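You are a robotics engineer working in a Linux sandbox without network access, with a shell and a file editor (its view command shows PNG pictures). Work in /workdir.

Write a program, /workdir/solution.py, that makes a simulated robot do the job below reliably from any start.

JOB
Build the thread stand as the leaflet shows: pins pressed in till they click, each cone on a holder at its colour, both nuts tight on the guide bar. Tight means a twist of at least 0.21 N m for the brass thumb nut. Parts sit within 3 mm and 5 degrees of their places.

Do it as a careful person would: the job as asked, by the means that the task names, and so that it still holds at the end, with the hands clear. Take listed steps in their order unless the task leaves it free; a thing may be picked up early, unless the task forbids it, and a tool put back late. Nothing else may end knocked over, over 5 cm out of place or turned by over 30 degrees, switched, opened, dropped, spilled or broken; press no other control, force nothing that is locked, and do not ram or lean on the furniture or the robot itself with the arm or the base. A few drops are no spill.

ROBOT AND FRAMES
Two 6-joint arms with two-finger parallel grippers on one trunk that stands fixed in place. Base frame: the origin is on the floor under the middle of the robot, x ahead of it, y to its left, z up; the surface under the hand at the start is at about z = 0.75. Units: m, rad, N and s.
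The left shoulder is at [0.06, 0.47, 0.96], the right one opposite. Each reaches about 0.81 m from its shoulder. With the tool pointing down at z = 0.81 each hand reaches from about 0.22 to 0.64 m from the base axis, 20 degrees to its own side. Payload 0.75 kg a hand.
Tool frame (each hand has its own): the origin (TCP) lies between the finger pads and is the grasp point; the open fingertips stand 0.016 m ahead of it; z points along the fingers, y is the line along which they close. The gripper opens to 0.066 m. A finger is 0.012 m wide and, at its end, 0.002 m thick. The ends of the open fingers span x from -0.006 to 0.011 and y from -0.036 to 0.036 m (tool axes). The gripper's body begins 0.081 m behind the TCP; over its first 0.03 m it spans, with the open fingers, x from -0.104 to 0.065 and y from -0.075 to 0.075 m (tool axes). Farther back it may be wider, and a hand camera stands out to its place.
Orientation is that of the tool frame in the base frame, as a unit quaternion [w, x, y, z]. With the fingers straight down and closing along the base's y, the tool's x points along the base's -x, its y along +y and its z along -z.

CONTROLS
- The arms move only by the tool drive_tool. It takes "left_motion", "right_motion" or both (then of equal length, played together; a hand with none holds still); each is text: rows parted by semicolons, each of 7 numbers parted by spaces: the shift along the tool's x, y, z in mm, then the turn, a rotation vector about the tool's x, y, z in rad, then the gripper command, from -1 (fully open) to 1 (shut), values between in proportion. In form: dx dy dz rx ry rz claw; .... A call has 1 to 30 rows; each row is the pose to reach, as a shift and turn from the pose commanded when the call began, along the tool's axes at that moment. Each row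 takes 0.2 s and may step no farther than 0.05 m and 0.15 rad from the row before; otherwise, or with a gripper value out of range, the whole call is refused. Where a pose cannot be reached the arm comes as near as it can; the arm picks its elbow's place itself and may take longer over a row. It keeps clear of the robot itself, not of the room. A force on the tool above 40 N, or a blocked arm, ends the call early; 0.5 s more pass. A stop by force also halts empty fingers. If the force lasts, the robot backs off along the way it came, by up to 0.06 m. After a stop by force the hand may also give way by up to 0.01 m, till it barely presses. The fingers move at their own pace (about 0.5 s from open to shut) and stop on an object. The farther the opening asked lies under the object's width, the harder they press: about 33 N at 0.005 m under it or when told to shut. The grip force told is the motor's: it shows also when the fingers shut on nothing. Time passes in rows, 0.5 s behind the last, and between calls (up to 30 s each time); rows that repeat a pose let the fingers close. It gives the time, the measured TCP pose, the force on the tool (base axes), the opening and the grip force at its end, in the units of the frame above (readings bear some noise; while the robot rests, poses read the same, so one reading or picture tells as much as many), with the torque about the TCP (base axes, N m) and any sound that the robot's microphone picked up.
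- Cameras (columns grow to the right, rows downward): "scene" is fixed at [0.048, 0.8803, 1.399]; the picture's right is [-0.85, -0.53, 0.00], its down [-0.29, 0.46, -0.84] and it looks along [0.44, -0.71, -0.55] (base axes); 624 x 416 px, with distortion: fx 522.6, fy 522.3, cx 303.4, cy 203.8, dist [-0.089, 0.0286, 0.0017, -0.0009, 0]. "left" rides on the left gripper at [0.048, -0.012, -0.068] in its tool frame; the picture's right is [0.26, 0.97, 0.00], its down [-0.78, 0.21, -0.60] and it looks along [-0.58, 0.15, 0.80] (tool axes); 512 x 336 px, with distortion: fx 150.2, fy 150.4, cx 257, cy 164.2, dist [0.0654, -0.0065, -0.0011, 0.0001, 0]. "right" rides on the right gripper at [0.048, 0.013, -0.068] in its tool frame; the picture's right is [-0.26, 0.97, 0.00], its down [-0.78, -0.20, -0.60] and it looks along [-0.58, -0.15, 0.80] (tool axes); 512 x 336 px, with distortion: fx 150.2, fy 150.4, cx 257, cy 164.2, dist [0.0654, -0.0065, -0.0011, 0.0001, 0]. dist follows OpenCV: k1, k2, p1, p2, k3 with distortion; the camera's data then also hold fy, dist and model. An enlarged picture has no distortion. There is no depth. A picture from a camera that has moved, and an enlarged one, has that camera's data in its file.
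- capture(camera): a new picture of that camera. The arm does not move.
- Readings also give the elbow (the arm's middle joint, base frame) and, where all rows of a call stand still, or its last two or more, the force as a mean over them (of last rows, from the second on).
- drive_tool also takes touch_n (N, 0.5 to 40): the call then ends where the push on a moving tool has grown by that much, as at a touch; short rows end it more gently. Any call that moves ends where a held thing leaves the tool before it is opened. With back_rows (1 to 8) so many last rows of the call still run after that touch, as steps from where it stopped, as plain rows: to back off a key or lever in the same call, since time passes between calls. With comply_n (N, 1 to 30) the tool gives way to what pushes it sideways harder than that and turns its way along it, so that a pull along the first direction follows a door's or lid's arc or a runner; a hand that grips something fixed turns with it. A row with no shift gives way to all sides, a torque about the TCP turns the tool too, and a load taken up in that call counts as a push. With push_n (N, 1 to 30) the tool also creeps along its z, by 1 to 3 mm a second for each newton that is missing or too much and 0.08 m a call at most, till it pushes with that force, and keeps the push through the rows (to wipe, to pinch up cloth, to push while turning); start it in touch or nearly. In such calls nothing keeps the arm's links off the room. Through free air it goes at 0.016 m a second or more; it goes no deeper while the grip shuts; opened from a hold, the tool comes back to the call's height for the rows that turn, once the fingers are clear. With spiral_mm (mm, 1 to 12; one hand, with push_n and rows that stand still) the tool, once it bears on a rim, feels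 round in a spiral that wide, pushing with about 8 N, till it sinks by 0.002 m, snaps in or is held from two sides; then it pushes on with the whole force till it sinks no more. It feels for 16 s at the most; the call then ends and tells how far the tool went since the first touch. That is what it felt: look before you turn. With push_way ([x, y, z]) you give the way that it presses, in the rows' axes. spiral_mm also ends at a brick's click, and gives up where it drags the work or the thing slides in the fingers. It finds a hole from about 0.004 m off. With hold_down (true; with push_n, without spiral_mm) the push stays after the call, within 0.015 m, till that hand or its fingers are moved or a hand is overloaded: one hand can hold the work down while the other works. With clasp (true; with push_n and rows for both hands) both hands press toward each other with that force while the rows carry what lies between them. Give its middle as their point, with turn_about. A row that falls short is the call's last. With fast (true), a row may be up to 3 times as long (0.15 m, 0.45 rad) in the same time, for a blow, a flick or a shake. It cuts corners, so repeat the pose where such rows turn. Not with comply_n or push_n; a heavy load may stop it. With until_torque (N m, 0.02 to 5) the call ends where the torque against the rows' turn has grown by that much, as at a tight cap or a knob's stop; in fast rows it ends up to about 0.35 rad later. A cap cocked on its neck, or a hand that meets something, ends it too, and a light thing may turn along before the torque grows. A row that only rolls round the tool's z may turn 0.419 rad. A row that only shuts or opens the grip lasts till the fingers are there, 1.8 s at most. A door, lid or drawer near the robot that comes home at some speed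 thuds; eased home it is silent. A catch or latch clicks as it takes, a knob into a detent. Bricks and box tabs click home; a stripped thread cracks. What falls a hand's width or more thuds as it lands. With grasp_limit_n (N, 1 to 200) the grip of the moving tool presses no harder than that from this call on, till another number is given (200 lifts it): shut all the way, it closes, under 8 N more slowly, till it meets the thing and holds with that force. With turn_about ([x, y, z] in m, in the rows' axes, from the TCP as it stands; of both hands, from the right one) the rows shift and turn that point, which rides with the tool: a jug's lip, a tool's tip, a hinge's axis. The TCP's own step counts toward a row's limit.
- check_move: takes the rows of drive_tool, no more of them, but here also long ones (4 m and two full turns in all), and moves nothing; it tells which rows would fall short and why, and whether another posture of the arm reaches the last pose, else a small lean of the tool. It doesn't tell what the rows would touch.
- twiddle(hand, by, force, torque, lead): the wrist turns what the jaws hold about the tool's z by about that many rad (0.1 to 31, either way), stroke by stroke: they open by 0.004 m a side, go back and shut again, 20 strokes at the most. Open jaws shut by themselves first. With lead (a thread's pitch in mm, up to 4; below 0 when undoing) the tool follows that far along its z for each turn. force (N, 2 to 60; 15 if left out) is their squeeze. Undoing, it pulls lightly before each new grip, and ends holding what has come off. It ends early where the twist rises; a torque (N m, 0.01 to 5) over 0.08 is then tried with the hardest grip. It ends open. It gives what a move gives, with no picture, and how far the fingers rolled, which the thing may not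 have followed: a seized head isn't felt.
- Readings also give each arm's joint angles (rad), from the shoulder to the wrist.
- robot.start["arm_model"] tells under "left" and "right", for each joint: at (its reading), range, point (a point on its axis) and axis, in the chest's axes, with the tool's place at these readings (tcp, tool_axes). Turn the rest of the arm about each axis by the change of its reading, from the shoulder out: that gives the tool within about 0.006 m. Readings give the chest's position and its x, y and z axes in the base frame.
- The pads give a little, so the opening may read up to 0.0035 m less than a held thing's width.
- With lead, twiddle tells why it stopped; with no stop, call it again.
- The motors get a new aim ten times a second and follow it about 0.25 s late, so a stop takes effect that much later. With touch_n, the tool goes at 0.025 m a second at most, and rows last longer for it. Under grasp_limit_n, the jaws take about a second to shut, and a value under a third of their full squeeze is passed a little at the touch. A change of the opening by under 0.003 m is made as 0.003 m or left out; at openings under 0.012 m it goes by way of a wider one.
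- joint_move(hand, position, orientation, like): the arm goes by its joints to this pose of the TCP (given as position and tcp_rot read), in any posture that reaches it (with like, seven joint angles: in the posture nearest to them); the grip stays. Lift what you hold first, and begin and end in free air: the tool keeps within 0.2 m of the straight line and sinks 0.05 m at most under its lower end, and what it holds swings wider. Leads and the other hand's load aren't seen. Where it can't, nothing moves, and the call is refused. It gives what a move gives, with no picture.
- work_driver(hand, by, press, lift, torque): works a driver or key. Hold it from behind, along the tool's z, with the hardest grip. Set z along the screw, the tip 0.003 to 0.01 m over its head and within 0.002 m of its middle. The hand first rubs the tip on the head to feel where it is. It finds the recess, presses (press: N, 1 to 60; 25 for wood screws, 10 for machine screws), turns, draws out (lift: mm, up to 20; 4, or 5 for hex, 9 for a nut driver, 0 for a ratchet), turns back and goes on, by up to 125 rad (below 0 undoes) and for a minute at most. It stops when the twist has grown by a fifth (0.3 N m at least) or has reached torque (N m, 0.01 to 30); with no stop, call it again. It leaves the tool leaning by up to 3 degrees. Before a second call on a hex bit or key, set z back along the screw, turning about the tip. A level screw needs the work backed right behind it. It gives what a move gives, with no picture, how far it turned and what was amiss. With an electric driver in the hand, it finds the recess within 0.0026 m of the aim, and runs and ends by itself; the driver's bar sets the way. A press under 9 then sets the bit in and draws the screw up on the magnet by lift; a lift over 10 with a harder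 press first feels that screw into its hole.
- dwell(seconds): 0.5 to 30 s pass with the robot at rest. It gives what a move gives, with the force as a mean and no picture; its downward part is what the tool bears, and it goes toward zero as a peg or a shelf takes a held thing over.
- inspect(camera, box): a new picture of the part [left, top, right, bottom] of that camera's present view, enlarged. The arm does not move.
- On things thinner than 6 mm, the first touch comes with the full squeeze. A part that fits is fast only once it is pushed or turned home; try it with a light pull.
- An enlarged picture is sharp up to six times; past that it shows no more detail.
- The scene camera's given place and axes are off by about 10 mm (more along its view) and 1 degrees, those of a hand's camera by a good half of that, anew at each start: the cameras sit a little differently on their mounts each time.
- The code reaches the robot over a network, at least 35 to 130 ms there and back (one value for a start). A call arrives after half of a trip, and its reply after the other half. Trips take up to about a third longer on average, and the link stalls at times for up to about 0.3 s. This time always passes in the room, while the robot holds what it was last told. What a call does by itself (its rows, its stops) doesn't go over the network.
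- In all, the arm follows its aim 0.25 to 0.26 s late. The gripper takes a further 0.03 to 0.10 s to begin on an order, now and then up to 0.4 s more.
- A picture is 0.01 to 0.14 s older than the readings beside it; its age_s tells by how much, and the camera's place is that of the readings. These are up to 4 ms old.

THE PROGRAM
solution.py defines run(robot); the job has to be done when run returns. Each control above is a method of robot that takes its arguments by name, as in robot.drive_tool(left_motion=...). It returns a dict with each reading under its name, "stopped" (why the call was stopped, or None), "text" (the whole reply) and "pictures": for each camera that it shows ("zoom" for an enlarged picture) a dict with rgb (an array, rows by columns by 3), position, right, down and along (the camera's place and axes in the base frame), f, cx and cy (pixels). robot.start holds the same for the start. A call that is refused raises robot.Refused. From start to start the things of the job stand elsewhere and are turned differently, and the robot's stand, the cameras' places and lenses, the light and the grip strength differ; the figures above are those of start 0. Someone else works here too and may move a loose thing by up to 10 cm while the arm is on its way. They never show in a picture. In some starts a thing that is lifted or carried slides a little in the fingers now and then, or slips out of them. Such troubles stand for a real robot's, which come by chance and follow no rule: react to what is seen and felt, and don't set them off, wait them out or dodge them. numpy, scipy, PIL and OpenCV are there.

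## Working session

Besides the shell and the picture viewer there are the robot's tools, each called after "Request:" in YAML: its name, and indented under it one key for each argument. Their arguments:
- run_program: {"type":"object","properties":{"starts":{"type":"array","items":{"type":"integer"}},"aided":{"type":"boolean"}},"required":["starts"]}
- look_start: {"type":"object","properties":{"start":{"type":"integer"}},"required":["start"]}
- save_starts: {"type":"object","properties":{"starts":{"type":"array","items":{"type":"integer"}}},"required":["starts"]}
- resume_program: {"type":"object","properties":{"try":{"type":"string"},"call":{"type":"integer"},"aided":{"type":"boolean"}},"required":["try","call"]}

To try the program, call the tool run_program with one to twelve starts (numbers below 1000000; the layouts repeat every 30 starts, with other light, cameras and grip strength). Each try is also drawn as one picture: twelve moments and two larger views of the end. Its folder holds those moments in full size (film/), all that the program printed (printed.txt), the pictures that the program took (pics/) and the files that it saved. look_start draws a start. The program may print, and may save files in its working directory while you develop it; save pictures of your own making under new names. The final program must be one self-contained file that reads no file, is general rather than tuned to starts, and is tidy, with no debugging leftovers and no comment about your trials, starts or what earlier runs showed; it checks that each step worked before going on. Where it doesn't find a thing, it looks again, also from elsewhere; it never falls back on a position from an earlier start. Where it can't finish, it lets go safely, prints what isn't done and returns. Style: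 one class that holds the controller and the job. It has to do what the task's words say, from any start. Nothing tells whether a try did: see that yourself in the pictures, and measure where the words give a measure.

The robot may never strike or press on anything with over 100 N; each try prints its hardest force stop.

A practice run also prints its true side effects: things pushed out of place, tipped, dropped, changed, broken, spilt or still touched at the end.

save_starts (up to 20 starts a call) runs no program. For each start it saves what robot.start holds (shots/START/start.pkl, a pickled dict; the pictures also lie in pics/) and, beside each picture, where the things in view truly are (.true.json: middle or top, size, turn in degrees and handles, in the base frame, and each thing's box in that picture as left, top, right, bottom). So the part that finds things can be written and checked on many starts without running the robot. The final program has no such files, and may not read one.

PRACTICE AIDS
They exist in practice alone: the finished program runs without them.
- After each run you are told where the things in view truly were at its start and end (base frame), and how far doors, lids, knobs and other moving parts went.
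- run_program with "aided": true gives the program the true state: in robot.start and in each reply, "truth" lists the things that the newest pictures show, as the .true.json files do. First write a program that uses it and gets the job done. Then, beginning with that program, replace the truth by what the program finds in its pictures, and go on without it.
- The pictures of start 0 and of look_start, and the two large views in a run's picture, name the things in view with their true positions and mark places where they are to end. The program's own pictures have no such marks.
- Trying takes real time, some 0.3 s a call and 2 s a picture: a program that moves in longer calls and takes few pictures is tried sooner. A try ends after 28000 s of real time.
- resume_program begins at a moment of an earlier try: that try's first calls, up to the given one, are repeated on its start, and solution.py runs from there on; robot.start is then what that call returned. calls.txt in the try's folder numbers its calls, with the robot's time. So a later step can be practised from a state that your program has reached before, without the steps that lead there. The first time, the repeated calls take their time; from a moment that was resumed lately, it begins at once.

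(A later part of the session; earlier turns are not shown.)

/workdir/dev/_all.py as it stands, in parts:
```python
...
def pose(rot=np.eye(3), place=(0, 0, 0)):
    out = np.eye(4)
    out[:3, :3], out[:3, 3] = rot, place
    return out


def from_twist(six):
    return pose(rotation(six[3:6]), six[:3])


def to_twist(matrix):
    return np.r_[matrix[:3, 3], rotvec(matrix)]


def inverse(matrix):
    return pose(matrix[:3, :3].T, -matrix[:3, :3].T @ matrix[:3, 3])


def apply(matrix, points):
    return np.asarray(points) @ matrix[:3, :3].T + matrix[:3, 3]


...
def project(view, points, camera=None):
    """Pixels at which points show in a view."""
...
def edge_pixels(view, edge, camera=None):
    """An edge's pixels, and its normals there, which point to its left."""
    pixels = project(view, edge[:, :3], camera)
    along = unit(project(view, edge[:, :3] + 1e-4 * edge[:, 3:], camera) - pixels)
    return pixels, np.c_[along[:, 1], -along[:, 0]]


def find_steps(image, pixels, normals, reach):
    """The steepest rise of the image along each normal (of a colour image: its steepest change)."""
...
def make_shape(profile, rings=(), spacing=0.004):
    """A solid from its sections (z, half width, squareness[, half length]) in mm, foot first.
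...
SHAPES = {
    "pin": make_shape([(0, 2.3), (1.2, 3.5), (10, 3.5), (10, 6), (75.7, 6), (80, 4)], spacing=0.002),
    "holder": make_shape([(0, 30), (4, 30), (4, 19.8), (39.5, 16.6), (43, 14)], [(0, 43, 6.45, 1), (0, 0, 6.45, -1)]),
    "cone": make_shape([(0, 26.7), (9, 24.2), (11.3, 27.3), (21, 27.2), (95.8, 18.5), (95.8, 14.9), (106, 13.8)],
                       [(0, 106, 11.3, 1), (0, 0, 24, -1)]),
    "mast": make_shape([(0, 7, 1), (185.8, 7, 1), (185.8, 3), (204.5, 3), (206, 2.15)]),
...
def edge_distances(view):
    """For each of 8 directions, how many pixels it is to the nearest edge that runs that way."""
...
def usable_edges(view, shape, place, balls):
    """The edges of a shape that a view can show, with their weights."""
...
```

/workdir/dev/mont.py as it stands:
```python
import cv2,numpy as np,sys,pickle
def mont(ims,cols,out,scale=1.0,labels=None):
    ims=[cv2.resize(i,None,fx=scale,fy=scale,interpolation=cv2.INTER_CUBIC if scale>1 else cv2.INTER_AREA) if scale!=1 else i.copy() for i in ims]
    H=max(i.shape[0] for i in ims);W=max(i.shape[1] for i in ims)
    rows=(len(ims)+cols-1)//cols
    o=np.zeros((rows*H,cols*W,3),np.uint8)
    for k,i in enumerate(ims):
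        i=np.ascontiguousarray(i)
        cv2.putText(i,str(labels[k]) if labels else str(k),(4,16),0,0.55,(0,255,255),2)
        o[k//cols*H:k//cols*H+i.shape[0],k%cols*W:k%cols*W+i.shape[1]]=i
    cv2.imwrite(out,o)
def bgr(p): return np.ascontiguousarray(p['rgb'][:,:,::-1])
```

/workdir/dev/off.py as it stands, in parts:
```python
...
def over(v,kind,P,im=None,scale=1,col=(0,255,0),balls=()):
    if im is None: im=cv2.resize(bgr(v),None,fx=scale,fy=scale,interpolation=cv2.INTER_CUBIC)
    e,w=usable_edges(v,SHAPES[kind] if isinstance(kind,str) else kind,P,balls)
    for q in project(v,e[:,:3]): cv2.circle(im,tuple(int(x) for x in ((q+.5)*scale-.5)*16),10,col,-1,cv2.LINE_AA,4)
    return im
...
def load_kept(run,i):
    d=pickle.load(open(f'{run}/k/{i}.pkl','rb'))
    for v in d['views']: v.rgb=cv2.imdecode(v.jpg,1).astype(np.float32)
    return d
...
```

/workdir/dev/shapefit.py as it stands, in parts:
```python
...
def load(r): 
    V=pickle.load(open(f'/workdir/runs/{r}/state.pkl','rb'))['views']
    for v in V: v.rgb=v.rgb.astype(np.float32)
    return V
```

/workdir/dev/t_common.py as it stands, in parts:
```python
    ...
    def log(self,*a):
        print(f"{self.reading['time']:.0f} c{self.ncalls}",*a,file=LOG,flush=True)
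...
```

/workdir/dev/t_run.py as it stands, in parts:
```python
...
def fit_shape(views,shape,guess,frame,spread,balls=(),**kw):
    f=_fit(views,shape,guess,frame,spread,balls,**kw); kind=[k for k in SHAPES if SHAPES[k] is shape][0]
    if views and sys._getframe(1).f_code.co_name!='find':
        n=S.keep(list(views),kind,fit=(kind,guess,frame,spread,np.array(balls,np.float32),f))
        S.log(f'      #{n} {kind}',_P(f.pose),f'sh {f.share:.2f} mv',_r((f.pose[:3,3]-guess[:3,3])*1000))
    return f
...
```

Request:
resume_program:
  try: "047_start71"
  call: 136

```text
start 71: the program ran to its end; ended at 431 s after 111 calls; force stops 0; side effects: none; picture: runs/050_start71/film.png
truly, at the start (base frame, m): thread stand base middle [0.407, 0.093, 0.778], turned -3.0 degrees; cone holder middle [0.273, 0.36, 0.779], turned -88.0 degrees; red thread cone middle [0.449, 0.573, 0.803], turned -23.0 degrees; cone holder middle [0.353, 0.362, 0.779], turned -88.0 degrees; yellow thread cone middle [0.27, 0.45, 0.811], turned -88.0 degrees; cone holder middle [0.433, 0.365, 0.779], turned -88.0 degrees; green thread cone middle [0.545, 0.544, 0.803], turned 161.0 degrees; cone holder middle [0.516, 0.359, 0.779], turned -169.0 degrees; blue thread cone middle [0.317, 0.57, 0.803], turned 14.0 degrees; square mast middle [0.38, -0.281, 0.861], turned -97.0 degrees; square mast middle [0.372, -0.344, 0.861], turned -97.0 degrees; thread guide bar middle [0.283, -0.204, 0.772], turned -97.0 degrees; spool pin middle [0.404, -0.086, 0.8], turned -97.0 degrees; spool pin middle [0.399, -0.131, 0.8], turned -97.0 degrees; spool pin middle [0.393, -0.176, 0.8], turned -97.0 degrees; spool pin middle [0.387, -0.22, 0.8], turned -97.0 degrees
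truly, at the end (base frame, m): thread stand base middle [0.291, 0.13, 0.778], turned 92.0 degrees; cone holder middle [0.273, 0.36, 0.779], turned -88.0 degrees; red thread cone middle [0.449, 0.573, 0.803], turned -23.0 degrees; cone holder middle [0.353, 0.362, 0.779], turned -88.0 degrees; yellow thread cone middle [0.27, 0.45, 0.811], turned -88.0 degrees; cone holder middle [0.433, 0.365, 0.779], turned -88.0 degrees; green thread cone middle [0.545, 0.544, 0.803], turned 161.0 degrees; cone holder middle [0.516, 0.359, 0.779], turned -169.0 degrees; blue thread cone middle [0.317, 0.57, 0.803], turned 14.0 degrees; square mast middle [0.38, -0.281, 0.861], turned -97.0 degrees; square mast middle [0.372, -0.344, 0.861], turned -97.0 degrees; thread guide bar middle [0.283, -0.204, 0.772], turned -97.0 degrees; spool pin middle [0.301, 0.238, 0.796], turned 17.0 degrees; spool pin middle [0.303, 0.166, 0.796], turned 49.0 degrees; spool pin middle [0.306, 0.095, 0.796], turned 53.0 degrees; spool pin middle [0.307, 0.022, 0.796], turned 123.0 degrees
resume ('048_start71', 136)
done [4, 0, 0, 0, 0, 0] wall 196 cpu 4 sim 431.3
```

Request:
resume_program:
  try: "047_start58"
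  call: 91

```text
start 58: the program ran to its end; ended at 351 s after 115 calls; force stops 0; side effects: none; picture: runs/051_start58/film.png
truly, at the start (base frame, m): thread stand base middle [0.367, -0.053, 0.778], turned -60.0 degrees; cone holder middle [0.24, 0.175, 0.779], turned -90.0 degrees; red thread cone middle [0.429, 0.341, 0.803], turned -177.0 degrees; cone holder middle [0.32, 0.175, 0.779], turned -90.0 degrees; yellow thread cone middle [0.24, 0.265, 0.811], turned -90.0 degrees; cone holder middle [0.4, 0.175, 0.779], turned -90.0 degrees; green thread cone middle [0.48, 0.265, 0.811], turned -90.0 degrees; cone holder middle [0.48, 0.175, 0.779], turned -90.0 degrees; blue thread cone middle [0.383, 0.391, 0.772], turned 156.0 degrees; square mast middle [0.347, -0.494, 0.861], turned -91.0 degrees; square mast middle [0.346, -0.558, 0.861], turned -91.0 degrees; thread guide bar middle [0.243, -0.428, 0.772], turned -91.0 degrees; spool pin middle [0.352, -0.298, 0.8], turned -91.0 degrees; spool pin middle [0.351, -0.343, 0.8], turned -91.0 degrees; spool pin middle [0.35, -0.388, 0.8], turned -91.0 degrees; spool pin middle [0.349, -0.433, 0.8], turned -91.0 degrees
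truly, at the end (base frame, m): thread stand base middle [0.256, -0.074, 0.778], turned -90.0 degrees; cone holder middle [0.24, 0.175, 0.779], turned -90.0 degrees; cone holder middle [0.32, 0.175, 0.779], turned -90.0 degrees; yellow thread cone middle [0.24, 0.265, 0.811], turned -90.0 degrees; cone holder middle [0.4, 0.175, 0.779], turned -90.0 degrees; green thread cone middle [0.48, 0.265, 0.811], turned -90.0 degrees; cone holder middle [0.48, 0.175, 0.779], turned -90.0 degrees; blue thread cone middle [0.383, 0.391, 0.772], turned 156.0 degrees; square mast middle [0.347, -0.494, 0.861], turned -91.0 degrees; square mast middle [0.346, -0.558, 0.861], turned -91.0 degrees; thread guide bar middle [0.243, -0.428, 0.772], turned -91.0 degrees; spool pin middle [0.243, 0.034, 0.796], turned -103.0 degrees; spool pin middle [0.243, -0.038, 0.796], turned -111.0 degrees; spool pin middle [0.243, -0.11, 0.796], turned 92.0 degrees; spool pin middle [0.242, -0.182, 0.796], turned 178.0 degrees; brass thumb nut middle [0.307, -0.39, 0.766], turned 74.0 degrees
resume ('047_start58', 91)
done [4, 0, 0, 0, 0, 0] wall 201 cpu 5 sim 350.7
```

```bash
cd /workdir && cat dev/off.py dev/show.py; grep -n 'holder does not' runs/047_start72/log.txt runs/047_start63/log.txt | cut -c1-100; n=$(grep -n 'holder does not' runs/047_start72/log.txt | head -1 | cut -d: -f1); sed -n "$((n-48)),$((n-18))p" runs/047_start72/log.txt | cut -c1-150
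```

```text
import sys,pickle,glob,os
sys.path.insert(0,'/workdir/dev')
src=''.join(open(f).read() for f in sorted(glob.glob('/workdir/src/*.py')) if not os.path.basename(f).startswith('z'))
exec(compile(src,'/workdir/dev/_all.py','exec')); open('/workdir/dev/_all.py','w').write(src)
from mont import mont
class Fake:
    def __init__(s,n): s.start=pickle.load(open(f'/workdir/shots/{n}/start.pkl','rb'))
def builder(n): return ThreadStandBuilder(Fake(n))
def bgr(v): return np.ascontiguousarray(v.rgb.astype(np.uint8)[:,:,::-1])
def draw(v,uv,ok=None,scale=2,im=None,col=None):
    if im is None: im=cv2.resize(bgr(v),None,fx=scale,fy=scale,interpolation=cv2.INTER_CUBIC)
    for i,q in enumerate(np.reshape(uv,(-1,2))):
        if abs(q).max()<3000: cv2.circle(im,tuple(int(x) for x in ((q+.5)*scale-.5)*16),int(16*1.2),col or ((0,255,0) if ok is None or ok[i] else (0,0,255)),-1,cv2.LINE_AA,4)
    return im
np.set_printoptions(suppress=True,linewidth=170)
def over(v,kind,P,im=None,scale=1,col=(0,255,0),balls=()):
    if im is None: im=cv2.resize(bgr(v),None,fx=scale,fy=scale,interpolation=cv2.INTER_CUBIC)
    e,w=usable_edges(v,SHAPES[kind] if isinstance(kind,str) else kind,P,balls)
    for q in project(v,e[:,:3]): cv2.circle(im,tuple(int(x) for x in ((q+.5)*scale-.5)*16),10,col,-1,cv2.LINE_AA,4)
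    return im
def rep(f):
    return f'{np.round(f.pose[:3,3]*1000,1)} ax {np.round(np.degrees(f.pose[:2,2]),1)} yaw {np.degrees(heading(f.pose)):.1f} share {f.share:.2f} n {f.count:.0f} strain {f.strain:.1f} doubt {np.round(f.doubt[:3]*1000,2)} {np.round(np.degrees(f.doubt[3:]),2)}'
def load_survey(run):
    n=int(run.split('start')[-1]); s=builder(n%30); d=pickle.load(open(run+'/survey.pkl','rb'))
    s.arms=d['arms']; s.stations=d['stations']; s.sightings=d['sightings']; s.base=s.stations[-1]
    for v in d['views']: v.rgb=v.rgb.astype(np.float32)
    return s,d['views']
def mosaic(views,z=TABLE):
    P=level_grid(z).reshape(-1,3); A=[]
    for v in views:
        ok=unhidden(v,P,()); c=np.full((len(P),3),np.nan); u=project(v,P[ok])
        c[ok]=np.stack([ndimage.map_coordinates(v.rgb[...,k],u[:,::-1].T,order=1) for k in range(3)],1)*205/v.white; A.append(c)
    import warnings; warnings.simplefilter('ignore')
    return np.ascontiguousarray(np.nan_to_num(np.nanmedian(A,0)).clip(0,255).reshape(*GRID.shape[:2],3).astype(np.uint8)[::-1,::-1,::-1])
def gpx(p,k=1): return (int((GRID.shape[1]-1-(p[1]-GRID[0,0,1])/CELL+.5)*k),int((GRID.shape[0]-1-(p[0]-GRID[0,0,0])/CELL+.5)*k))
def load_kept(run,i):
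    d=pickle.load(open(f'{run}/k/{i}.pkl','rb'))
    for v in d['views']: v.rgb=cv2.imdecode(v.jpg,1).astype(np.float32)
    return d
def load_cp(run,c):
    class F: start=pickle.load(open(f'{run}/start.pkl','rb'))
    s=ThreadStandBuilder(F); s.__dict__.update(pickle.load(open(f'{run}/cp/{c}.pkl','rb'))); s.clear_of_robot=lambda *a:True; return s
def of(s,k): return [p for p in s.parts if p.kind==k]
import json
def load_pics(run,s,count):
    views=[]; last={h:None for h in HANDS}
    for f in sorted(glob.glob(run+'/pics/*.json')):
        b=os.path.basename(f); n=int(b.split('_')[0]); hand=b.split('_')[1][:-5]
        if n==0 or hand not in HANDS: continue
        d=json.load(open(f)); d['rgb']=cv2.imread(f[:-4]+'png')[:,:,::-1].copy(); arm=s.arms[hand]
        T=s.read_camera(d)@inverse(arm.nominal_mount); a=arm.rest.copy() if last[hand] is None else last[hand]
        for t in s.sweep(arm,s.chain(arm,a)[0],T,0.05): a=s.solve(arm,t,a)
        a=s.solve(arm,T,a); last[hand]=a; views.append(s.view_of(arm,d,a,OPEN))
        if len(views)==count: break
    return views
import sys; sys.path.insert(0,'/workdir/dev')
from off import *
ims=[];lab=[]
for i in eval(sys.argv[2]):
    d=load_kept(sys.argv[1],i); v=d['views'][-1]; im=bgr(v)
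    if len(sys.argv)<6:
        if 'fit' in d: over(v,d['fit'][0],d['fit'][5].pose,im,balls=d['fit'][4])
        if 'base' in d:
            P=apply(d['base'][5].pose,BASE_EDGES[:,:3]); draw(v,project(v,P[unhidden(v,P,d['base'][4])]),scale=1,im=im,col=(0,0,255))
            if d['base'][5].count: draw(v,d['base'][5].pixels,scale=1,im=im)
    ims.append(im); lab.append(f"{i} {d['tag']}")
mont(ims,int(sys.argv[3]) if len(sys.argv)>3 else 3,'/workdir/v/a.png',float(sys.argv[4]) if len(sys.argv)>4 else 1,lab)
runs/047_start72/log.txt:296:389 c228 !! Setback a holder does not go on
runs/047_start63/log.txt:352:455 c272 !! Setback a holder does not go on
runs/047_start63/log.txt:401:508 c305 !! Setback a holder does not go on
335 c196       #74 holder [340.3 176.8 792.8] ax [-1.0 -3.1] yaw 0 sh 0.62 n 91 st 0.7 mv [1.2 3.4 -3.0]
340 c197     travel right [0.348 -0.181 0.887] [157 34 -3] err [-1.1 0.1 0.5] [-0.2 0.1 -0.3] F [1 0 2] gap 0.0323
340 c198       #75 base n 139 sh 0.69 mv [0.6 -2.8 -1.0 0.5 -0.5 -0.1]
340 c199       #76 holder [347.9 -180.1 849.9] ax [-2.4 -1.6] yaw 79 sh 0.71 n 101 st 1.7 mv [0.4 0.5 -0.6]
340 c199       #77 holder [344.8 -179.1 846.9] ax [0.5 -2.2] yaw 81 sh 0.53 n 77 st 1.6 mv [-2.7 1.5 -3.6]
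342 c200     move err [-1.1 -0.2 -0.1] [-0.0 0.2 0.1] F [-6 -4 -0] gap 0.0323
345 c201    peck -0.4 err [0.4 1.0 0.4] [0.9 -0.2 0.2] F [-1 -1 13] gap 0.0323
345 c202       #78 holder [348.9 -182.5 835.7] ax [1.6 0.4] yaw 80 sh 0.61 n 86 st 1.2 mv [-1.6 -1.1 0.2]
345 c202       #79 holder [347.3 -180.4 833.0] ax [2.2 -1.9] yaw 81 sh 0.60 n 89 st 0.6 mv [-3.2 0.9 -2.5]
348 c203    peck -0.1 err [0.6 3.4 0.1] [1.3 0.1 -0.1] F [3 0 14] gap 0.032
348 c204       #80 holder [350.0 -178.4 835.3] ax [0.6 -1.8] yaw 80 sh 0.59 n 84 st 0.6 mv [0.1 -0.3 0.1]
348 c204       #81 holder [349.9 -178.4 835.3] ax [0.6 -1.8] yaw 80 sh 0.61 n 87 st 0.2 mv [0.1 -0.3 0.1]
352 c205    peck -0.7 err [-0.1 2.0 0.7] [0.7 -0.0 -0.1] F [0 -2 14] gap 0.032
352 c206       #82 holder [349.6 -181.4 835.9] ax [-0.2 -1.3] yaw 80 sh 0.64 n 92 st 0.2 mv [-0.3 0.2 0.2]
352 c206       #83 holder [351.1 -180.2 836.2] ax [-2.2 -3.0] yaw 79 sh 0.64 n 92 st 1.1 mv [1.1 1.4 0.5]
355 c207    peck -0.5 err [-0.2 1.9 0.5] [0.7 0.1 -0.1] F [-3 -2 13] gap 0.032
355 c208       #84 holder [350.5 -179.2 835.9] ax [0.5 -1.3] yaw 80 sh 0.61 n 88 st 0.5 mv [-0.2 0.1 0.4]
355 c208       #85 holder [352.1 -177.9 836.3] ax [-1.7 -3.2] yaw 81 sh 0.65 n 93 st 1.2 mv [1.5 1.4 0.8]
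358 c209    peck -1.3 err [2.4 2.0 1.3] [1.0 -0.1 -0.3] F [2 -1 16] gap 0.032
358 c210       #86 holder [350.5 -180.6 835.7] ax [-0.6 -1.4] yaw 80 sh 0.61 n 87 st 0.4 mv [-0.1 -0.0 -0.6]
358 c210       #87 holder [350.5 -180.6 835.8] ax [-0.5 -1.4] yaw 79 sh 0.63 n 90 st 0.2 mv [-0.1 -0.0 -0.6]
362 c211    peck -0.7 err [0.9 2.2 0.7] [1.0 -0.4 0.2] F [1 -1 14] gap 0.032
362 c212       #88 holder [352.8 -181.1 835.9] ax [-1.0 -1.4] yaw 81 sh 0.65 n 93 st 0.4 mv [0.0 -0.1 0.2]
362 c212       #89 holder [354.5 -179.8 836.6] ax [-2.7 -3.4] yaw 80 sh 0.62 n 88 st 1.2 mv [1.7 1.3 0.8]
365 c213    peck -0.7 err [0.7 2.0 0.7] [0.6 0.0 -0.1] F [0 -1 13] gap 0.032
365 c214       #90 holder [350.0 -178.3 835.6] ax [-0.2 -1.3] yaw 80 sh 0.64 n 91 st 0.2 mv [-0.1 0.0 -0.1]
365 c214       #91 holder [350.0 -178.3 835.6] ax [-0.3 -1.3] yaw 80 sh 0.64 n 92 st 0.2 mv [-0.0 0.0 -0.1]
369 c215    peck -0.8 err [1.5 2.6 0.8] [0.9 -0.2 -0.0] F [0 0 15] gap 0.032
369 c216       #92 holder [350.4 -182.0 835.7] ax [-0.5 -1.2] yaw 80 sh 0.62 n 87 st 0.2 mv [-0.1 -0.1 -0.1]
369 c216       #93 holder [350.4 -182.0 835.7] ax [-0.5 -1.2] yaw 80 sh 0.62 n 89 st 0.2 mv [-0.1 -0.1 -0.1]
372 c217    peck -0.8 err [-0.9 1.7 0.8] [0.7 0.2 -0.0] F [-2 -2 13] gap 0.032
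```

```bash
cd /workdir && python3 dev/show.py runs/047_start72 '[76,80,90]' 3 1 && ls runs/047_start72/pics | sed -n '95,104p' && grep -l zoom -r runs/047_start72/pics --include=*.json | head -0; python3 - <<'EOF'
import json,glob
import numpy as np
for f in sorted(glob.glob('/workdir/runs/047_start72/pics/*zoom*.json'))[28:40]:
    d=json.load(open(f)); print(f[-16:],{k:(np.round(v,2) if not isinstance(v,str) else v) for k,v in d.items() if k not in('position','right','down','along')})
EOF
```

```text
151_right.json
151_right.png
152_zoom.json
152_zoom.png
154_zoom.json
154_zoom.png
159_zoom.json
159_zoom.png
162_right.json
162_right.png
cs/200_zoom.json {'f': np.float64(444.2), 'cx': np.float64(282.4), 'cy': np.float64(362.4), 'age_s': np.float64(0.04)}
cs/202_zoom.json {'f': np.float64(480.9), 'cx': np.float64(284.8), 'cy': np.float64(364.3), 'age_s': np.float64(0.04)}
cs/204_zoom.json {'f': np.float64(475.1), 'cx': np.float64(281.3), 'cy': np.float64(364.9), 'age_s': np.float64(0.05)}
cs/212_zoom.json {'f': np.float64(899.7), 'cx': np.float64(261.7), 'cy': np.float64(444.5), 'age_s': np.float64(0.04)}
cs/218_zoom.json {'f': np.float64(509.7), 'cx': np.float64(296.0), 'cy': np.float64(523.4), 'age_s': np.float64(0.02)}
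cs/220_zoom.json {'f': np.float64(440.2), 'cx': np.float64(282.1), 'cy': np.float64(406.5), 'age_s': np.float64(0.04)}
cs/226_zoom.json {'f': np.float64(341.5), 'cx': np.float64(281.8), 'cy': np.float64(278.8), 'age_s': np.float64(0.04)}
cs/230_zoom.json {'f': np.float64(345.7), 'cx': np.float64(277.9), 'cy': np.float64(278.1), 'age_s': np.float64(0.02)}
cs/233_zoom.json {'f': np.float64(348.2), 'cx': np.float64(280.2), 'cy': np.float64(280.1), 'age_s': np.float64(0.03)}
cs/235_zoom.json {'f': np.float64(350.2), 'cx': np.float64(272.9), 'cy': np.float64(279.7), 'age_s': np.float64(0.04)}
cs/237_zoom.json {'f': np.float64(348.2), 'cx': np.float64(272.9), 'cy': np.float64(280.1), 'age_s': np.float64(0.04)}
cs/240_zoom.json {'f': np.float64(347.8), 'cx': np.float64(271.8), 'cy': np.float64(277.7), 'age_s': np.float64(0.02)}
```

View /workdir/v/a.png

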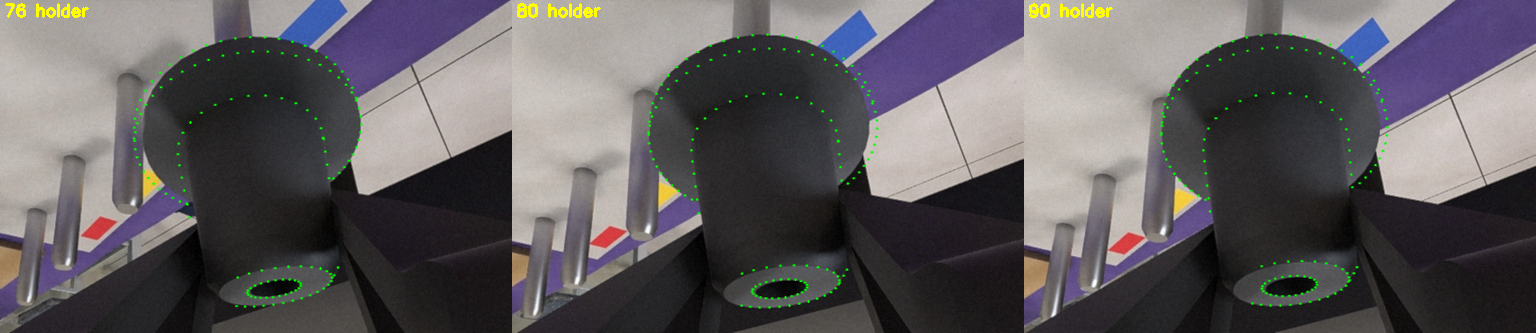

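```bash
cd /workdir && python3 - <<'EOF'
import json,glob
for n in (0,12,3,7):
    for f in glob.glob(f'shots/{n}/pics/*.true.json')[:1] or glob.glob(f'shots/{n}/*.true.json')[:1]:
        d=json.load(open(f))
        d=d if isinstance(d,list) else d.get('things',d)
        for t in d:
            if 'holder' in str(t.get('name')) or 'cone' in str(t.get('name')): print(n,{k:v for k,v in t.items() if k not in('box','handles')})
EOF
grep -c 'holder \[' runs/047_*/log.txt runs/044_*/log.txt
```

```text
0 {'name': 'cone holder', 'centre': [0.352, 0.316, 0.779], 'size': [0.06, 0.06, 0.043], 'yaw': -89.0, 'tilt': 0, 'foot_top_z': [0.758, 0.801]}
0 {'name': 'red thread cone', 'centre': [0.511, 0.408, 0.811], 'size': [0.055, 0.055, 0.106], 'yaw': -89.0, 'tilt': 0, 'foot_top_z': [0.758, 0.864]}
0 {'name': 'cone holder', 'centre': [0.432, 0.317, 0.779], 'size': [0.06, 0.06, 0.043], 'yaw': -89.0, 'tilt': 0, 'foot_top_z': [0.758, 0.801]}
0 {'name': 'yellow thread cone', 'centre': [0.351, 0.406, 0.811], 'size': [0.055, 0.055, 0.106], 'yaw': -89.0, 'tilt': 0, 'foot_top_z': [0.758, 0.864]}
0 {'name': 'cone holder', 'centre': [0.512, 0.318, 0.779], 'size': [0.06, 0.06, 0.043], 'yaw': -89.0, 'tilt': 0, 'foot_top_z': [0.758, 0.801]}
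0 {'name': 'green thread cone', 'centre': [0.581, 0.538, 0.772], 'size': [0.055, 0.055, 0.106], 'yaw': 10.0, 'tilt': 96, 'foot_top_z': [0.73, 0.813]}
0 {'name': 'cone holder', 'centre': [0.598, 0.295, 0.779], 'size': [0.06, 0.06, 0.043], 'yaw': 15.0, 'tilt': 0, 'foot_top_z': [0.758, 0.801]}
0 {'name': 'blue thread cone', 'centre': [0.504, 0.512, 0.803], 'size': [0.055, 0.055, 0.106], 'yaw': -177.0, 'tilt': 0, 'foot_top_z': [0.75, 0.856]}
12 {'name': 'cone holder', 'centre': [0.34, 0.175, 0.779], 'size': [0.06, 0.06, 0.043], 'yaw': -90.0, 'tilt': 0, 'foot_top_z': [0.758, 0.801]}
12 {'name': 'red thread cone', 'centre': [0.579, 0.402, 0.803], 'size': [0.055, 0.055, 0.106], 'yaw': 161.0, 'tilt': 0, 'foot_top_z': [0.75, 0.856]}
12 {'name': 'cone holder', 'centre': [0.42, 0.175, 0.779], 'size': [0.06, 0.06, 0.043], 'yaw': -90.0, 'tilt': 0, 'foot_top_z': [0.758, 0.801]}
12 {'name': 'yellow thread cone', 'centre': [0.34, 0.265, 0.811], 'size': [0.055, 0.055, 0.106], 'yaw': -90.0, 'tilt': 0, 'foot_top_z': [0.758, 0.864]}
12 {'name': 'cone holder', 'centre': [0.524, 0.169, 0.779], 'size': [0.06, 0.06, 0.043], 'yaw': -68.0, 'tilt': 0, 'foot_top_z': [0.758, 0.801]}
12 {'name': 'green thread cone', 'centre': [0.625, 0.309, 0.808], 'size': [0.055, 0.055, 0.106], 'yaw': -88.0, 'tilt': 12, 'foot_top_z': [0.747, 0.868]}
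12 {'name': 'cone holder', 'centre': [0.628, 0.17, 0.778], 'size': [0.06, 0.06, 0.043], 'yaw': -158.0, 'tilt': 16, 'foot_top_z': [0.747, 0.809]}
12 {'name': 'blue thread cone', 'centre': [0.46, 0.346, 0.803], 'size': [0.055, 0.055, 0.106], 'yaw': -110.0, 'tilt': 0, 'foot_top_z': [0.75, 0.856]}
3 {'name': 'cone holder', 'centre': [0.34, 0.175, 0.779], 'size': [0.06, 0.06, 0.043], 'yaw': -90.0, 'tilt': 0, 'foot_top_z': [0.758, 0.801]}
3 {'name': 'red thread cone', 'centre': [0.5, 0.265, 0.811], 'size': [0.055, 0.055, 0.106], 'yaw': -90.0, 'tilt': 0, 'foot_top_z': [0.758, 0.864]}
3 {'name': 'cone holder', 'centre': [0.42, 0.175, 0.779], 'size': [0.06, 0.06, 0.043], 'yaw': -90.0, 'tilt': 0, 'foot_top_z': [0.758, 0.801]}
3 {'name': 'yellow thread cone', 'centre': [0.34, 0.265, 0.811], 'size': [0.055, 0.055, 0.106], 'yaw': -90.0, 'tilt': 0, 'foot_top_z': [0.758, 0.864]}
3 {'name': 'cone holder', 'centre': [0.5, 0.175, 0.779], 'size': [0.06, 0.06, 0.043], 'yaw': -90.0, 'tilt': 0, 'foot_top_z': [0.758, 0.801]}
3 {'name': 'green thread cone', 'centre': [0.673, 0.26, 0.802], 'size': [0.055, 0.055, 0.106], 'yaw': -47.0, 'tilt': 53, 'foot_top_z': [0.741, 0.863]}
3 {'name': 'cone holder', 'centre': [0.58, 0.175, 0.779], 'size': [0.06, 0.06, 0.043], 'yaw': -90.0, 'tilt': 0, 'foot_top_z': [0.758, 0.801]}
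3 {'name': 'blue thread cone', 'centre': [0.442, 0.386, 0.803], 'size': [0.055, 0.055, 0.106], 'yaw': -34.0, 'tilt': 0, 'foot_top_z': [0.75, 0.856]}
7 {'name': 'cone holder', 'centre': [0.24, 0.175, 0.779], 'size': [0.06, 0.06, 0.043], 'yaw': -90.0, 'tilt': 0, 'foot_top_z': [0.758, 0.801]}
7 {'name': 'red thread cone', 'centre': [0.409, 0.376, 0.803], 'size': [0.055, 0.055, 0.106], 'yaw': -52.0, 'tilt': 0, 'foot_top_z': [0.75, 0.856]}
7 {'name': 'cone holder', 'centre': [0.32, 0.175, 0.779], 'size': [0.06, 0.06, 0.043], 'yaw': -90.0, 'tilt': 0, 'foot_top_z': [0.758, 0.801]}
7 {'name': 'yellow thread cone', 'centre': [0.24, 0.265, 0.811], 'size': [0.055, 0.055, 0.106], 'yaw': -90.0, 'tilt': 0, 'foot_top_z': [0.758, 0.864]}
7 {'name': 'cone holder', 'centre': [0.4, 0.175, 0.779], 'size': [0.06, 0.06, 0.043], 'yaw': -90.0, 'tilt': 0, 'foot_top_z': [0.758, 0.801]}
7 {'name': 'green thread cone', 'centre': [0.499, 0.35, 0.803], 'size': [0.055, 0.055, 0.106], 'yaw': 65.0, 'tilt': 0, 'foot_top_z': [0.75, 0.856]}
7 {'name': 'cone holder', 'centre': [0.48, 0.175, 0.779], 'size': [0.06, 0.06, 0.043], 'yaw': -90.0, 'tilt': 0, 'foot_top_z': [0.758, 0.801]}
7 {'name': 'blue thread cone', 'centre': [0.334, 0.395, 0.772], 'size': [0.055, 0.055, 0.106], 'yaw': -14.0, 'tilt': 96, 'foot_top_z': [0.73, 0.813]}
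runs/047_start115/log.txt:63
runs/047_start58/log.txt:0
runs/047_start63/log.txt:114
runs/047_start71/log.txt:0
runs/047_start72/log.txt:118
runs/047_start79/log.txt:0
runs/044_start115/log.txt:63
runs/044_start30/log.txt:57
runs/044_start33/log.txt:90
runs/044_start37/log.txt:61
runs/044_start58/log.txt:0
runs/044_start71/log.txt:49
```

```bash
cd /workdir && cat > dev/o10.py <<'EOF'
import sys; sys.path.insert(0,'/workdir/dev')
from off import *
ims=[]
for run,i in (('runs/047_start72',80),('runs/047_start72',74)):
    d=load_kept(run,i); v=d['views'][-1]; kind,guess,frame,spread,balls,f=d['fit']
    for sp in ((.003,.003,.003,.08,.08,0),(.006,.006,.006,.15,.15,0)):
        g=fit_shape([v],SHAPES[kind],f.pose,f.pose@pose(place=(0,0,.03)),sp)
        print(i,round(f.share,2),round(g.share,2),np.round(to_twist(inverse(f.pose)@g.pose)*[1000,1000,1000,57,57,57],1),'cam in part',np.round(apply(inverse(g.pose),v.pose[:3,3])*1000),v.rgb.shape,round(v.f),round(v.cx),round(v.cy))
    im=(np.clip(v.rgb/90,0,1)**0.7*255).astype(np.uint8)[:,120:410,::-1]
    v2=SimpleNamespace(**v.__dict__); v2.rgb=np.clip(v.rgb/90,0,1)**0.7*255
    im=over(v2,kind,g.pose,scale=2.4)[:,280:1000]
    ims.append(im)
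mont(ims,2,'/workdir/v/a.png',1)
EOF
python3 dev/o10.py
```

```text
80 0.59 0.54 [ 1.9  1.8 -2.6  1.3 -2.   0. ] cam in part [-33. -70.  76.] (333, 512, 3) 350 273 280
80 0.59 0.62 [ 0.  -0.  -0.  -0.1  0.  -0. ] cam in part [-34. -70.  70.] (333, 512, 3) 350 273 280
74 0.62 0.62 [-0.   0.   0.  -0.2 -0.3 -0. ] cam in part [-33. -71.  74.] (333, 512, 3) 342 282 279
74 0.62 0.59 [ 0.  -0.1 -0.2 -0.9 -0.3 -0. ] cam in part [-34. -72.  74.] (333, 512, 3) 342 282 279
```

View /workdir/v/a.png

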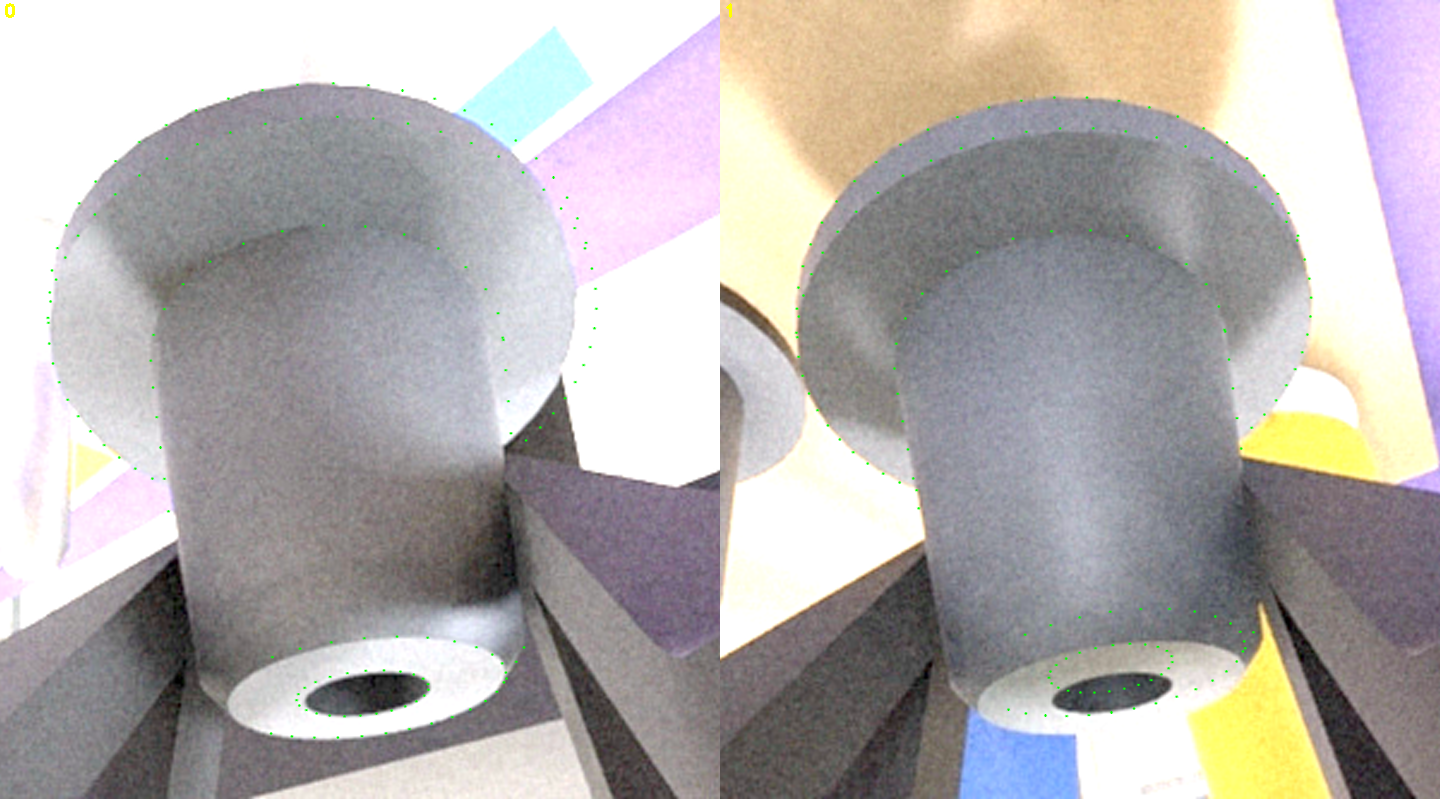

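```bash
cd /workdir && cat > dev/o11.py <<'EOF'
import sys,re; sys.path.insert(0,'/workdir/dev')
from off import *
data=[]
for run in ('047_start72','047_start63','047_start115','044_start30','044_start33','044_start37'):
    ids=[int(m.group(1)) for l in open(f'runs/{run}/log.txt') for m in [re.search(r'#(\d+) holder',l)] if m]
    seen=set()
    for i in ids:
        d=load_kept('runs/'+run,i); v=d['views'][-1]; f=d['fit'][5]; c=apply(inverse(f.pose),v.pose[:3,3])*1000
        key=round(c[2]/8)
        if np.linalg.norm(c)<135 and key not in seen and f.share>0.55: seen.add(key); data.append((run,i,v,f.pose,c,f.share))
print(len(data))
def shape(p): return make_shape([(0,30),(p[0],30),(p[0],p[1]),(p[2],p[3]),(p[4],p[5])],[(0,p[4],p[6],1),(0,0,6.45,-1)])
p=np.array([4,19.8,40.5,16.6,44,14,6.45])
# circles fitted directly
def rings(p): return [(0,30),(p[0],30),(p[0],p[1]),(p[4],p[5]),(p[4],p[6])]
poses=[d[3] for d in data]
for reach in (12,10,8,5,3,2):
    obs=[]
    sh=shape(p)
    for (run,i,v,P0,c,s0),P in zip(data,poses):
        e,w=usable_edges(v,sh,P,()); loc=apply(inverse(P),e[:,:3])*1000; r=np.hypot(loc[:,0],loc[:,1])
        px,n=edge_pixels(v,e); fnd,st=find_steps(v.rgb,px,n,reach); edge_distances(v); ok=st>2.5*v.noise
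        R=np.array(rings(p)); dd=np.hypot(loc[:,2:]-R[:,0],r[:,None]-R[:,1]); k=dd.argmin(1); on=dd.min(1)<0.25
        side=~on&(loc[:,2]>p[0]+1)&(loc[:,2]<p[2]); t=(loc[:,2]-p[0])/(p[2]-p[0]); k[side]=5; use=ok&(on|side)
        obs.append((k[use],t[use],loc[use,:2]/r[use,None],fnd[use],n[use]))
    def res(x):
        q=x[:7]; out=[(q-[4,19.8,40.5,16.6,44,14,6.45])*0.3]; R=np.array(rings(q)+[(0,0)])
        for j,((k,t,u,fnd,n),d,P) in enumerate(zip(obs,data,poses)):
            z=np.where(k==5,q[0]+t*(q[2]-q[0]),R[k,0]); r=np.where(k==5,q[1]+t*(q[3]-q[1]),R[k,1])
            y=x[7+5*j:12+5*j]; Q=P@from_twist(np.r_[y[:3]/1000,y[3:]/50,0])
            out.append(((project(d[2],apply(Q,np.c_[u*r[:,None],z]/1000))-fnd)*n).sum(1)); out.append(y*0.1)
        return np.concatenate(out)
    f=least_squares(res,np.r_[p,np.zeros(5*len(data))],loss='cauchy',f_scale=max(reach/4,.6),max_nfev=15)
    p=f.x[:7]; poses=[P@from_twist(np.r_[y[:3]/1000,y[3:]/50,0]) for P,y in zip(poses,f.x[7:].reshape(-1,5))]
    print(reach,np.round(p,2),np.median(np.abs(f.fun)))
sh=shape(p)
for d,P in zip(data,poses):
    g=fit_shape([d[2]],sh,P,P,(.001,.001,.001,.02,.02,0)); print(d[0],d[1],np.round(d[4]),round(d[5],2),round(g.share,2),np.round(to_twist(inverse(d[3])@g.pose)*[1000,1000,1000,57,57,57],1))
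EOF
time python3 dev/o11.py
```

```text
31
12 [ 3.94 19.54 41.54 16.4  45.37 13.87  6.21] 0.7182621426762283
10 [ 4.05 19.54 41.64 16.4  45.46 13.94  6.3 ] 0.5773771096716582
8 [ 4.14 19.55 41.71 16.42 45.6  13.89  6.29] 0.5334706907955535
5 [ 4.22 19.57 41.62 16.46 45.69 13.85  6.29] 0.4764685265112633
3 [ 4.24 19.58 41.73 16.44 45.77 13.82  6.28] 0.42536787656436004
2 [ 4.25 19.57 41.74 16.46 45.85 13.8   6.27] 0.39927046845641595
047_start72 73 [-34. -71.  69.] 0.68 0.82 [ 1.8  1.7 -3.4 -0.6 -1.7  0. ]
047_start72 76 [-33. -72.  68.] 0.71 0.79 [ 0.3  3.2 -3.6  1.1  0.3 -0. ]
047_start72 135 [-40. -71.  51.] 0.92 0.85 [ 0.1  0.1 -0.2  0.1  0.1 -0. ]
047_start72 140 [-40. -75.  43.] 0.86 0.77 [ 0.1  0.1 -0.2  0.  -0.  -0. ]
047_start72 145 [-41. -78.  34.] 0.95 0.81 [ 0.1  0.2 -0.3  0.1 -0.   0. ]
047_start72 163 [-47.  54. 105.] 0.9 0.69 [ 0.7 -0.7 -1.5 -1.9 -1.8  0. ]
047_start72 177 [-52.  35. 116.] 0.93 0.78 [ 0.4 -0.3 -1.1 -1.1 -1.6  0. ]
047_start72 183 [-66.   7.  59.] 0.71 0.83 [ 0.2  0.1 -1.2  0.6  0.9 -0. ]
047_start72 191 [-82.  12.  99.] 0.95 0.63 [ 1.1 -0.2 -1.1 -0.5 -3.  -0. ]
047_start63 69 [-35. -80.  64.] 0.72 0.8 [ 0.5  0.5 -1.3 -0.9 -0.1  0. ]
047_start63 74 [-32. -78.  70.] 0.58 0.83 [ 0.1  0.1 -0.7 -0.9  0.3  0. ]
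047_start63 99 [-43.  21.  96.] 0.61 0.83 [-0.5 -0.2 -2.4 -0.5  0.1 -0. ]
047_start63 102 [-45.  19. 101.] 0.64 0.81 [ 1.7  0.6 -3.5  1.3 -1.6  0. ]
047_start63 157 [-33.  11. 109.] 0.64 0.75 [ 0.2  0.  -3.7  0.2 -0.1  0. ]
047_start115 81 [-21.  46. 111.] 0.69 0.81 [ 1.3 -0.6 -2.8 -0.8 -1.9  0. ]
047_start115 91 [-47. -52.  91.] 0.73 0.88 [ 2.1  0.8 -3.4  0.  -2.1  0. ]
047_start115 94 [-44. -52.  92.] 0.69 0.89 [ 2.   0.9 -3.5 -0.1 -2.   0. ]
047_start115 105 [-77. -21.  78.] 0.68 0.85 [ 2.4  1.9 -3.6  1.9 -0.7  0. ]
044_start30 80 [-63.  21.  90.] 0.64 0.77 [ 2.   0.3 -3.4  1.  -1.6 -0. ]
044_start30 83 [-63.  23.  92.] 0.66 0.88 [ 2.   0.2 -3.3  0.9 -1.8 -0. ]
044_start30 97 [-56.  18. 100.] 0.66 0.82 [ 1.8  0.7 -3.4  1.3 -1.6 -0. ]
044_start30 108 [-12.  44. 108.] 0.67 0.77 [ 1.  -0.4 -2.7 -0.5 -1.5  0. ]
044_start33 72 [-31. -64.  69.] 0.64 0.92 [-0.  -0.2 -0.5 -1.4  0.   0. ]
044_start33 80 [-30. -61.  66.] 0.69 0.9 [ 0.1  2.6 -3.5  1.   0.4 -0. ]
044_start33 125 [-73. -29.  81.] 0.63 0.9 [ 2.9 -0.1 -3.6 -1.  -1.7 -0. ]
044_start33 126 [-71. -31.  88.] 0.68 0.9 [-0.3 -0.1 -0.3  0.1  1.2 -0. ]
044_start33 139 [-50.  30. 102.] 0.68 0.79 [ 2.   0.2 -3.4  0.8 -2.  -0. ]
044_start33 153 [-14.  44. 114.] 0.67 0.72 [ 1.5 -0.4 -2.6 -0.7 -2.  -0. ]
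044_start37 71 [-16. -65.  72.] 0.7 0.93 [-0.2  2.2 -3.5  1.1  0.4 -0. ]
044_start37 85 [-67. -14.  77.] 0.64 0.88 [ 2.2 -0.2 -3.6 -0.3 -1.1 -0. ]
044_start37 101 [-46.  25.  96.] 0.68 0.87 [ 1.6  0.3 -3.2  0.7 -1.7 -0. ]
real	0m33.990s
user	0m43.819s
sys	0m0.622s
```

```bash
cd /workdir && cat > dev/o12.py <<'EOF'
import sys; sys.path.insert(0,'/workdir/dev')
from off import *
ims=[]
sh=make_shape([(0,30),(4.1,30),(4.1,19.6),(41.8,16.45),(46,13.8)],[(0,46,6.27,1),(0,0,6.27,-1)])
for run,i in (('runs/047_start72',163),('runs/047_start72',191),('runs/047_start72',80)):
    d=load_kept(run,i); v=d['views'][-1]; kind,guess,frame,spread,balls,f=d['fit']
    g=fit_shape([v],sh,f.pose,f.pose@pose(place=(0,0,.03)),(.003,.003,.003,.04,.04,0),balls)
    print(i,round(f.share,2),round(g.share,2),np.round(to_twist(inverse(f.pose)@g.pose)*[1000,1000,1000,57,57,57],1),round(v.gap,4))
    v2=SimpleNamespace(**v.__dict__); v2.rgb=np.clip(v.rgb/130,0,1)**0.7*255
    im=over(v2,sh,g.pose,scale=1.5); over(v2,kind,f.pose,im,scale=1.5,col=(0,0,255))
    ims.append(im[:,130:640])
mont(ims,3,'/workdir/v/a.png',1)
EOF
python3 dev/o12.py
```

```text
163 0.9 0.77 [ 0.4 -0.5 -0.9 -1.4 -1.1 -0. ] 0.0564
191 0.95 0.7 [ 1.4 -0.  -1.3 -0.2 -3.3  0. ] 0.0558
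80 0.59 0.77 [ 2.1  1.9 -3.6 -0.5 -1.9 -0. ] 0.032
```

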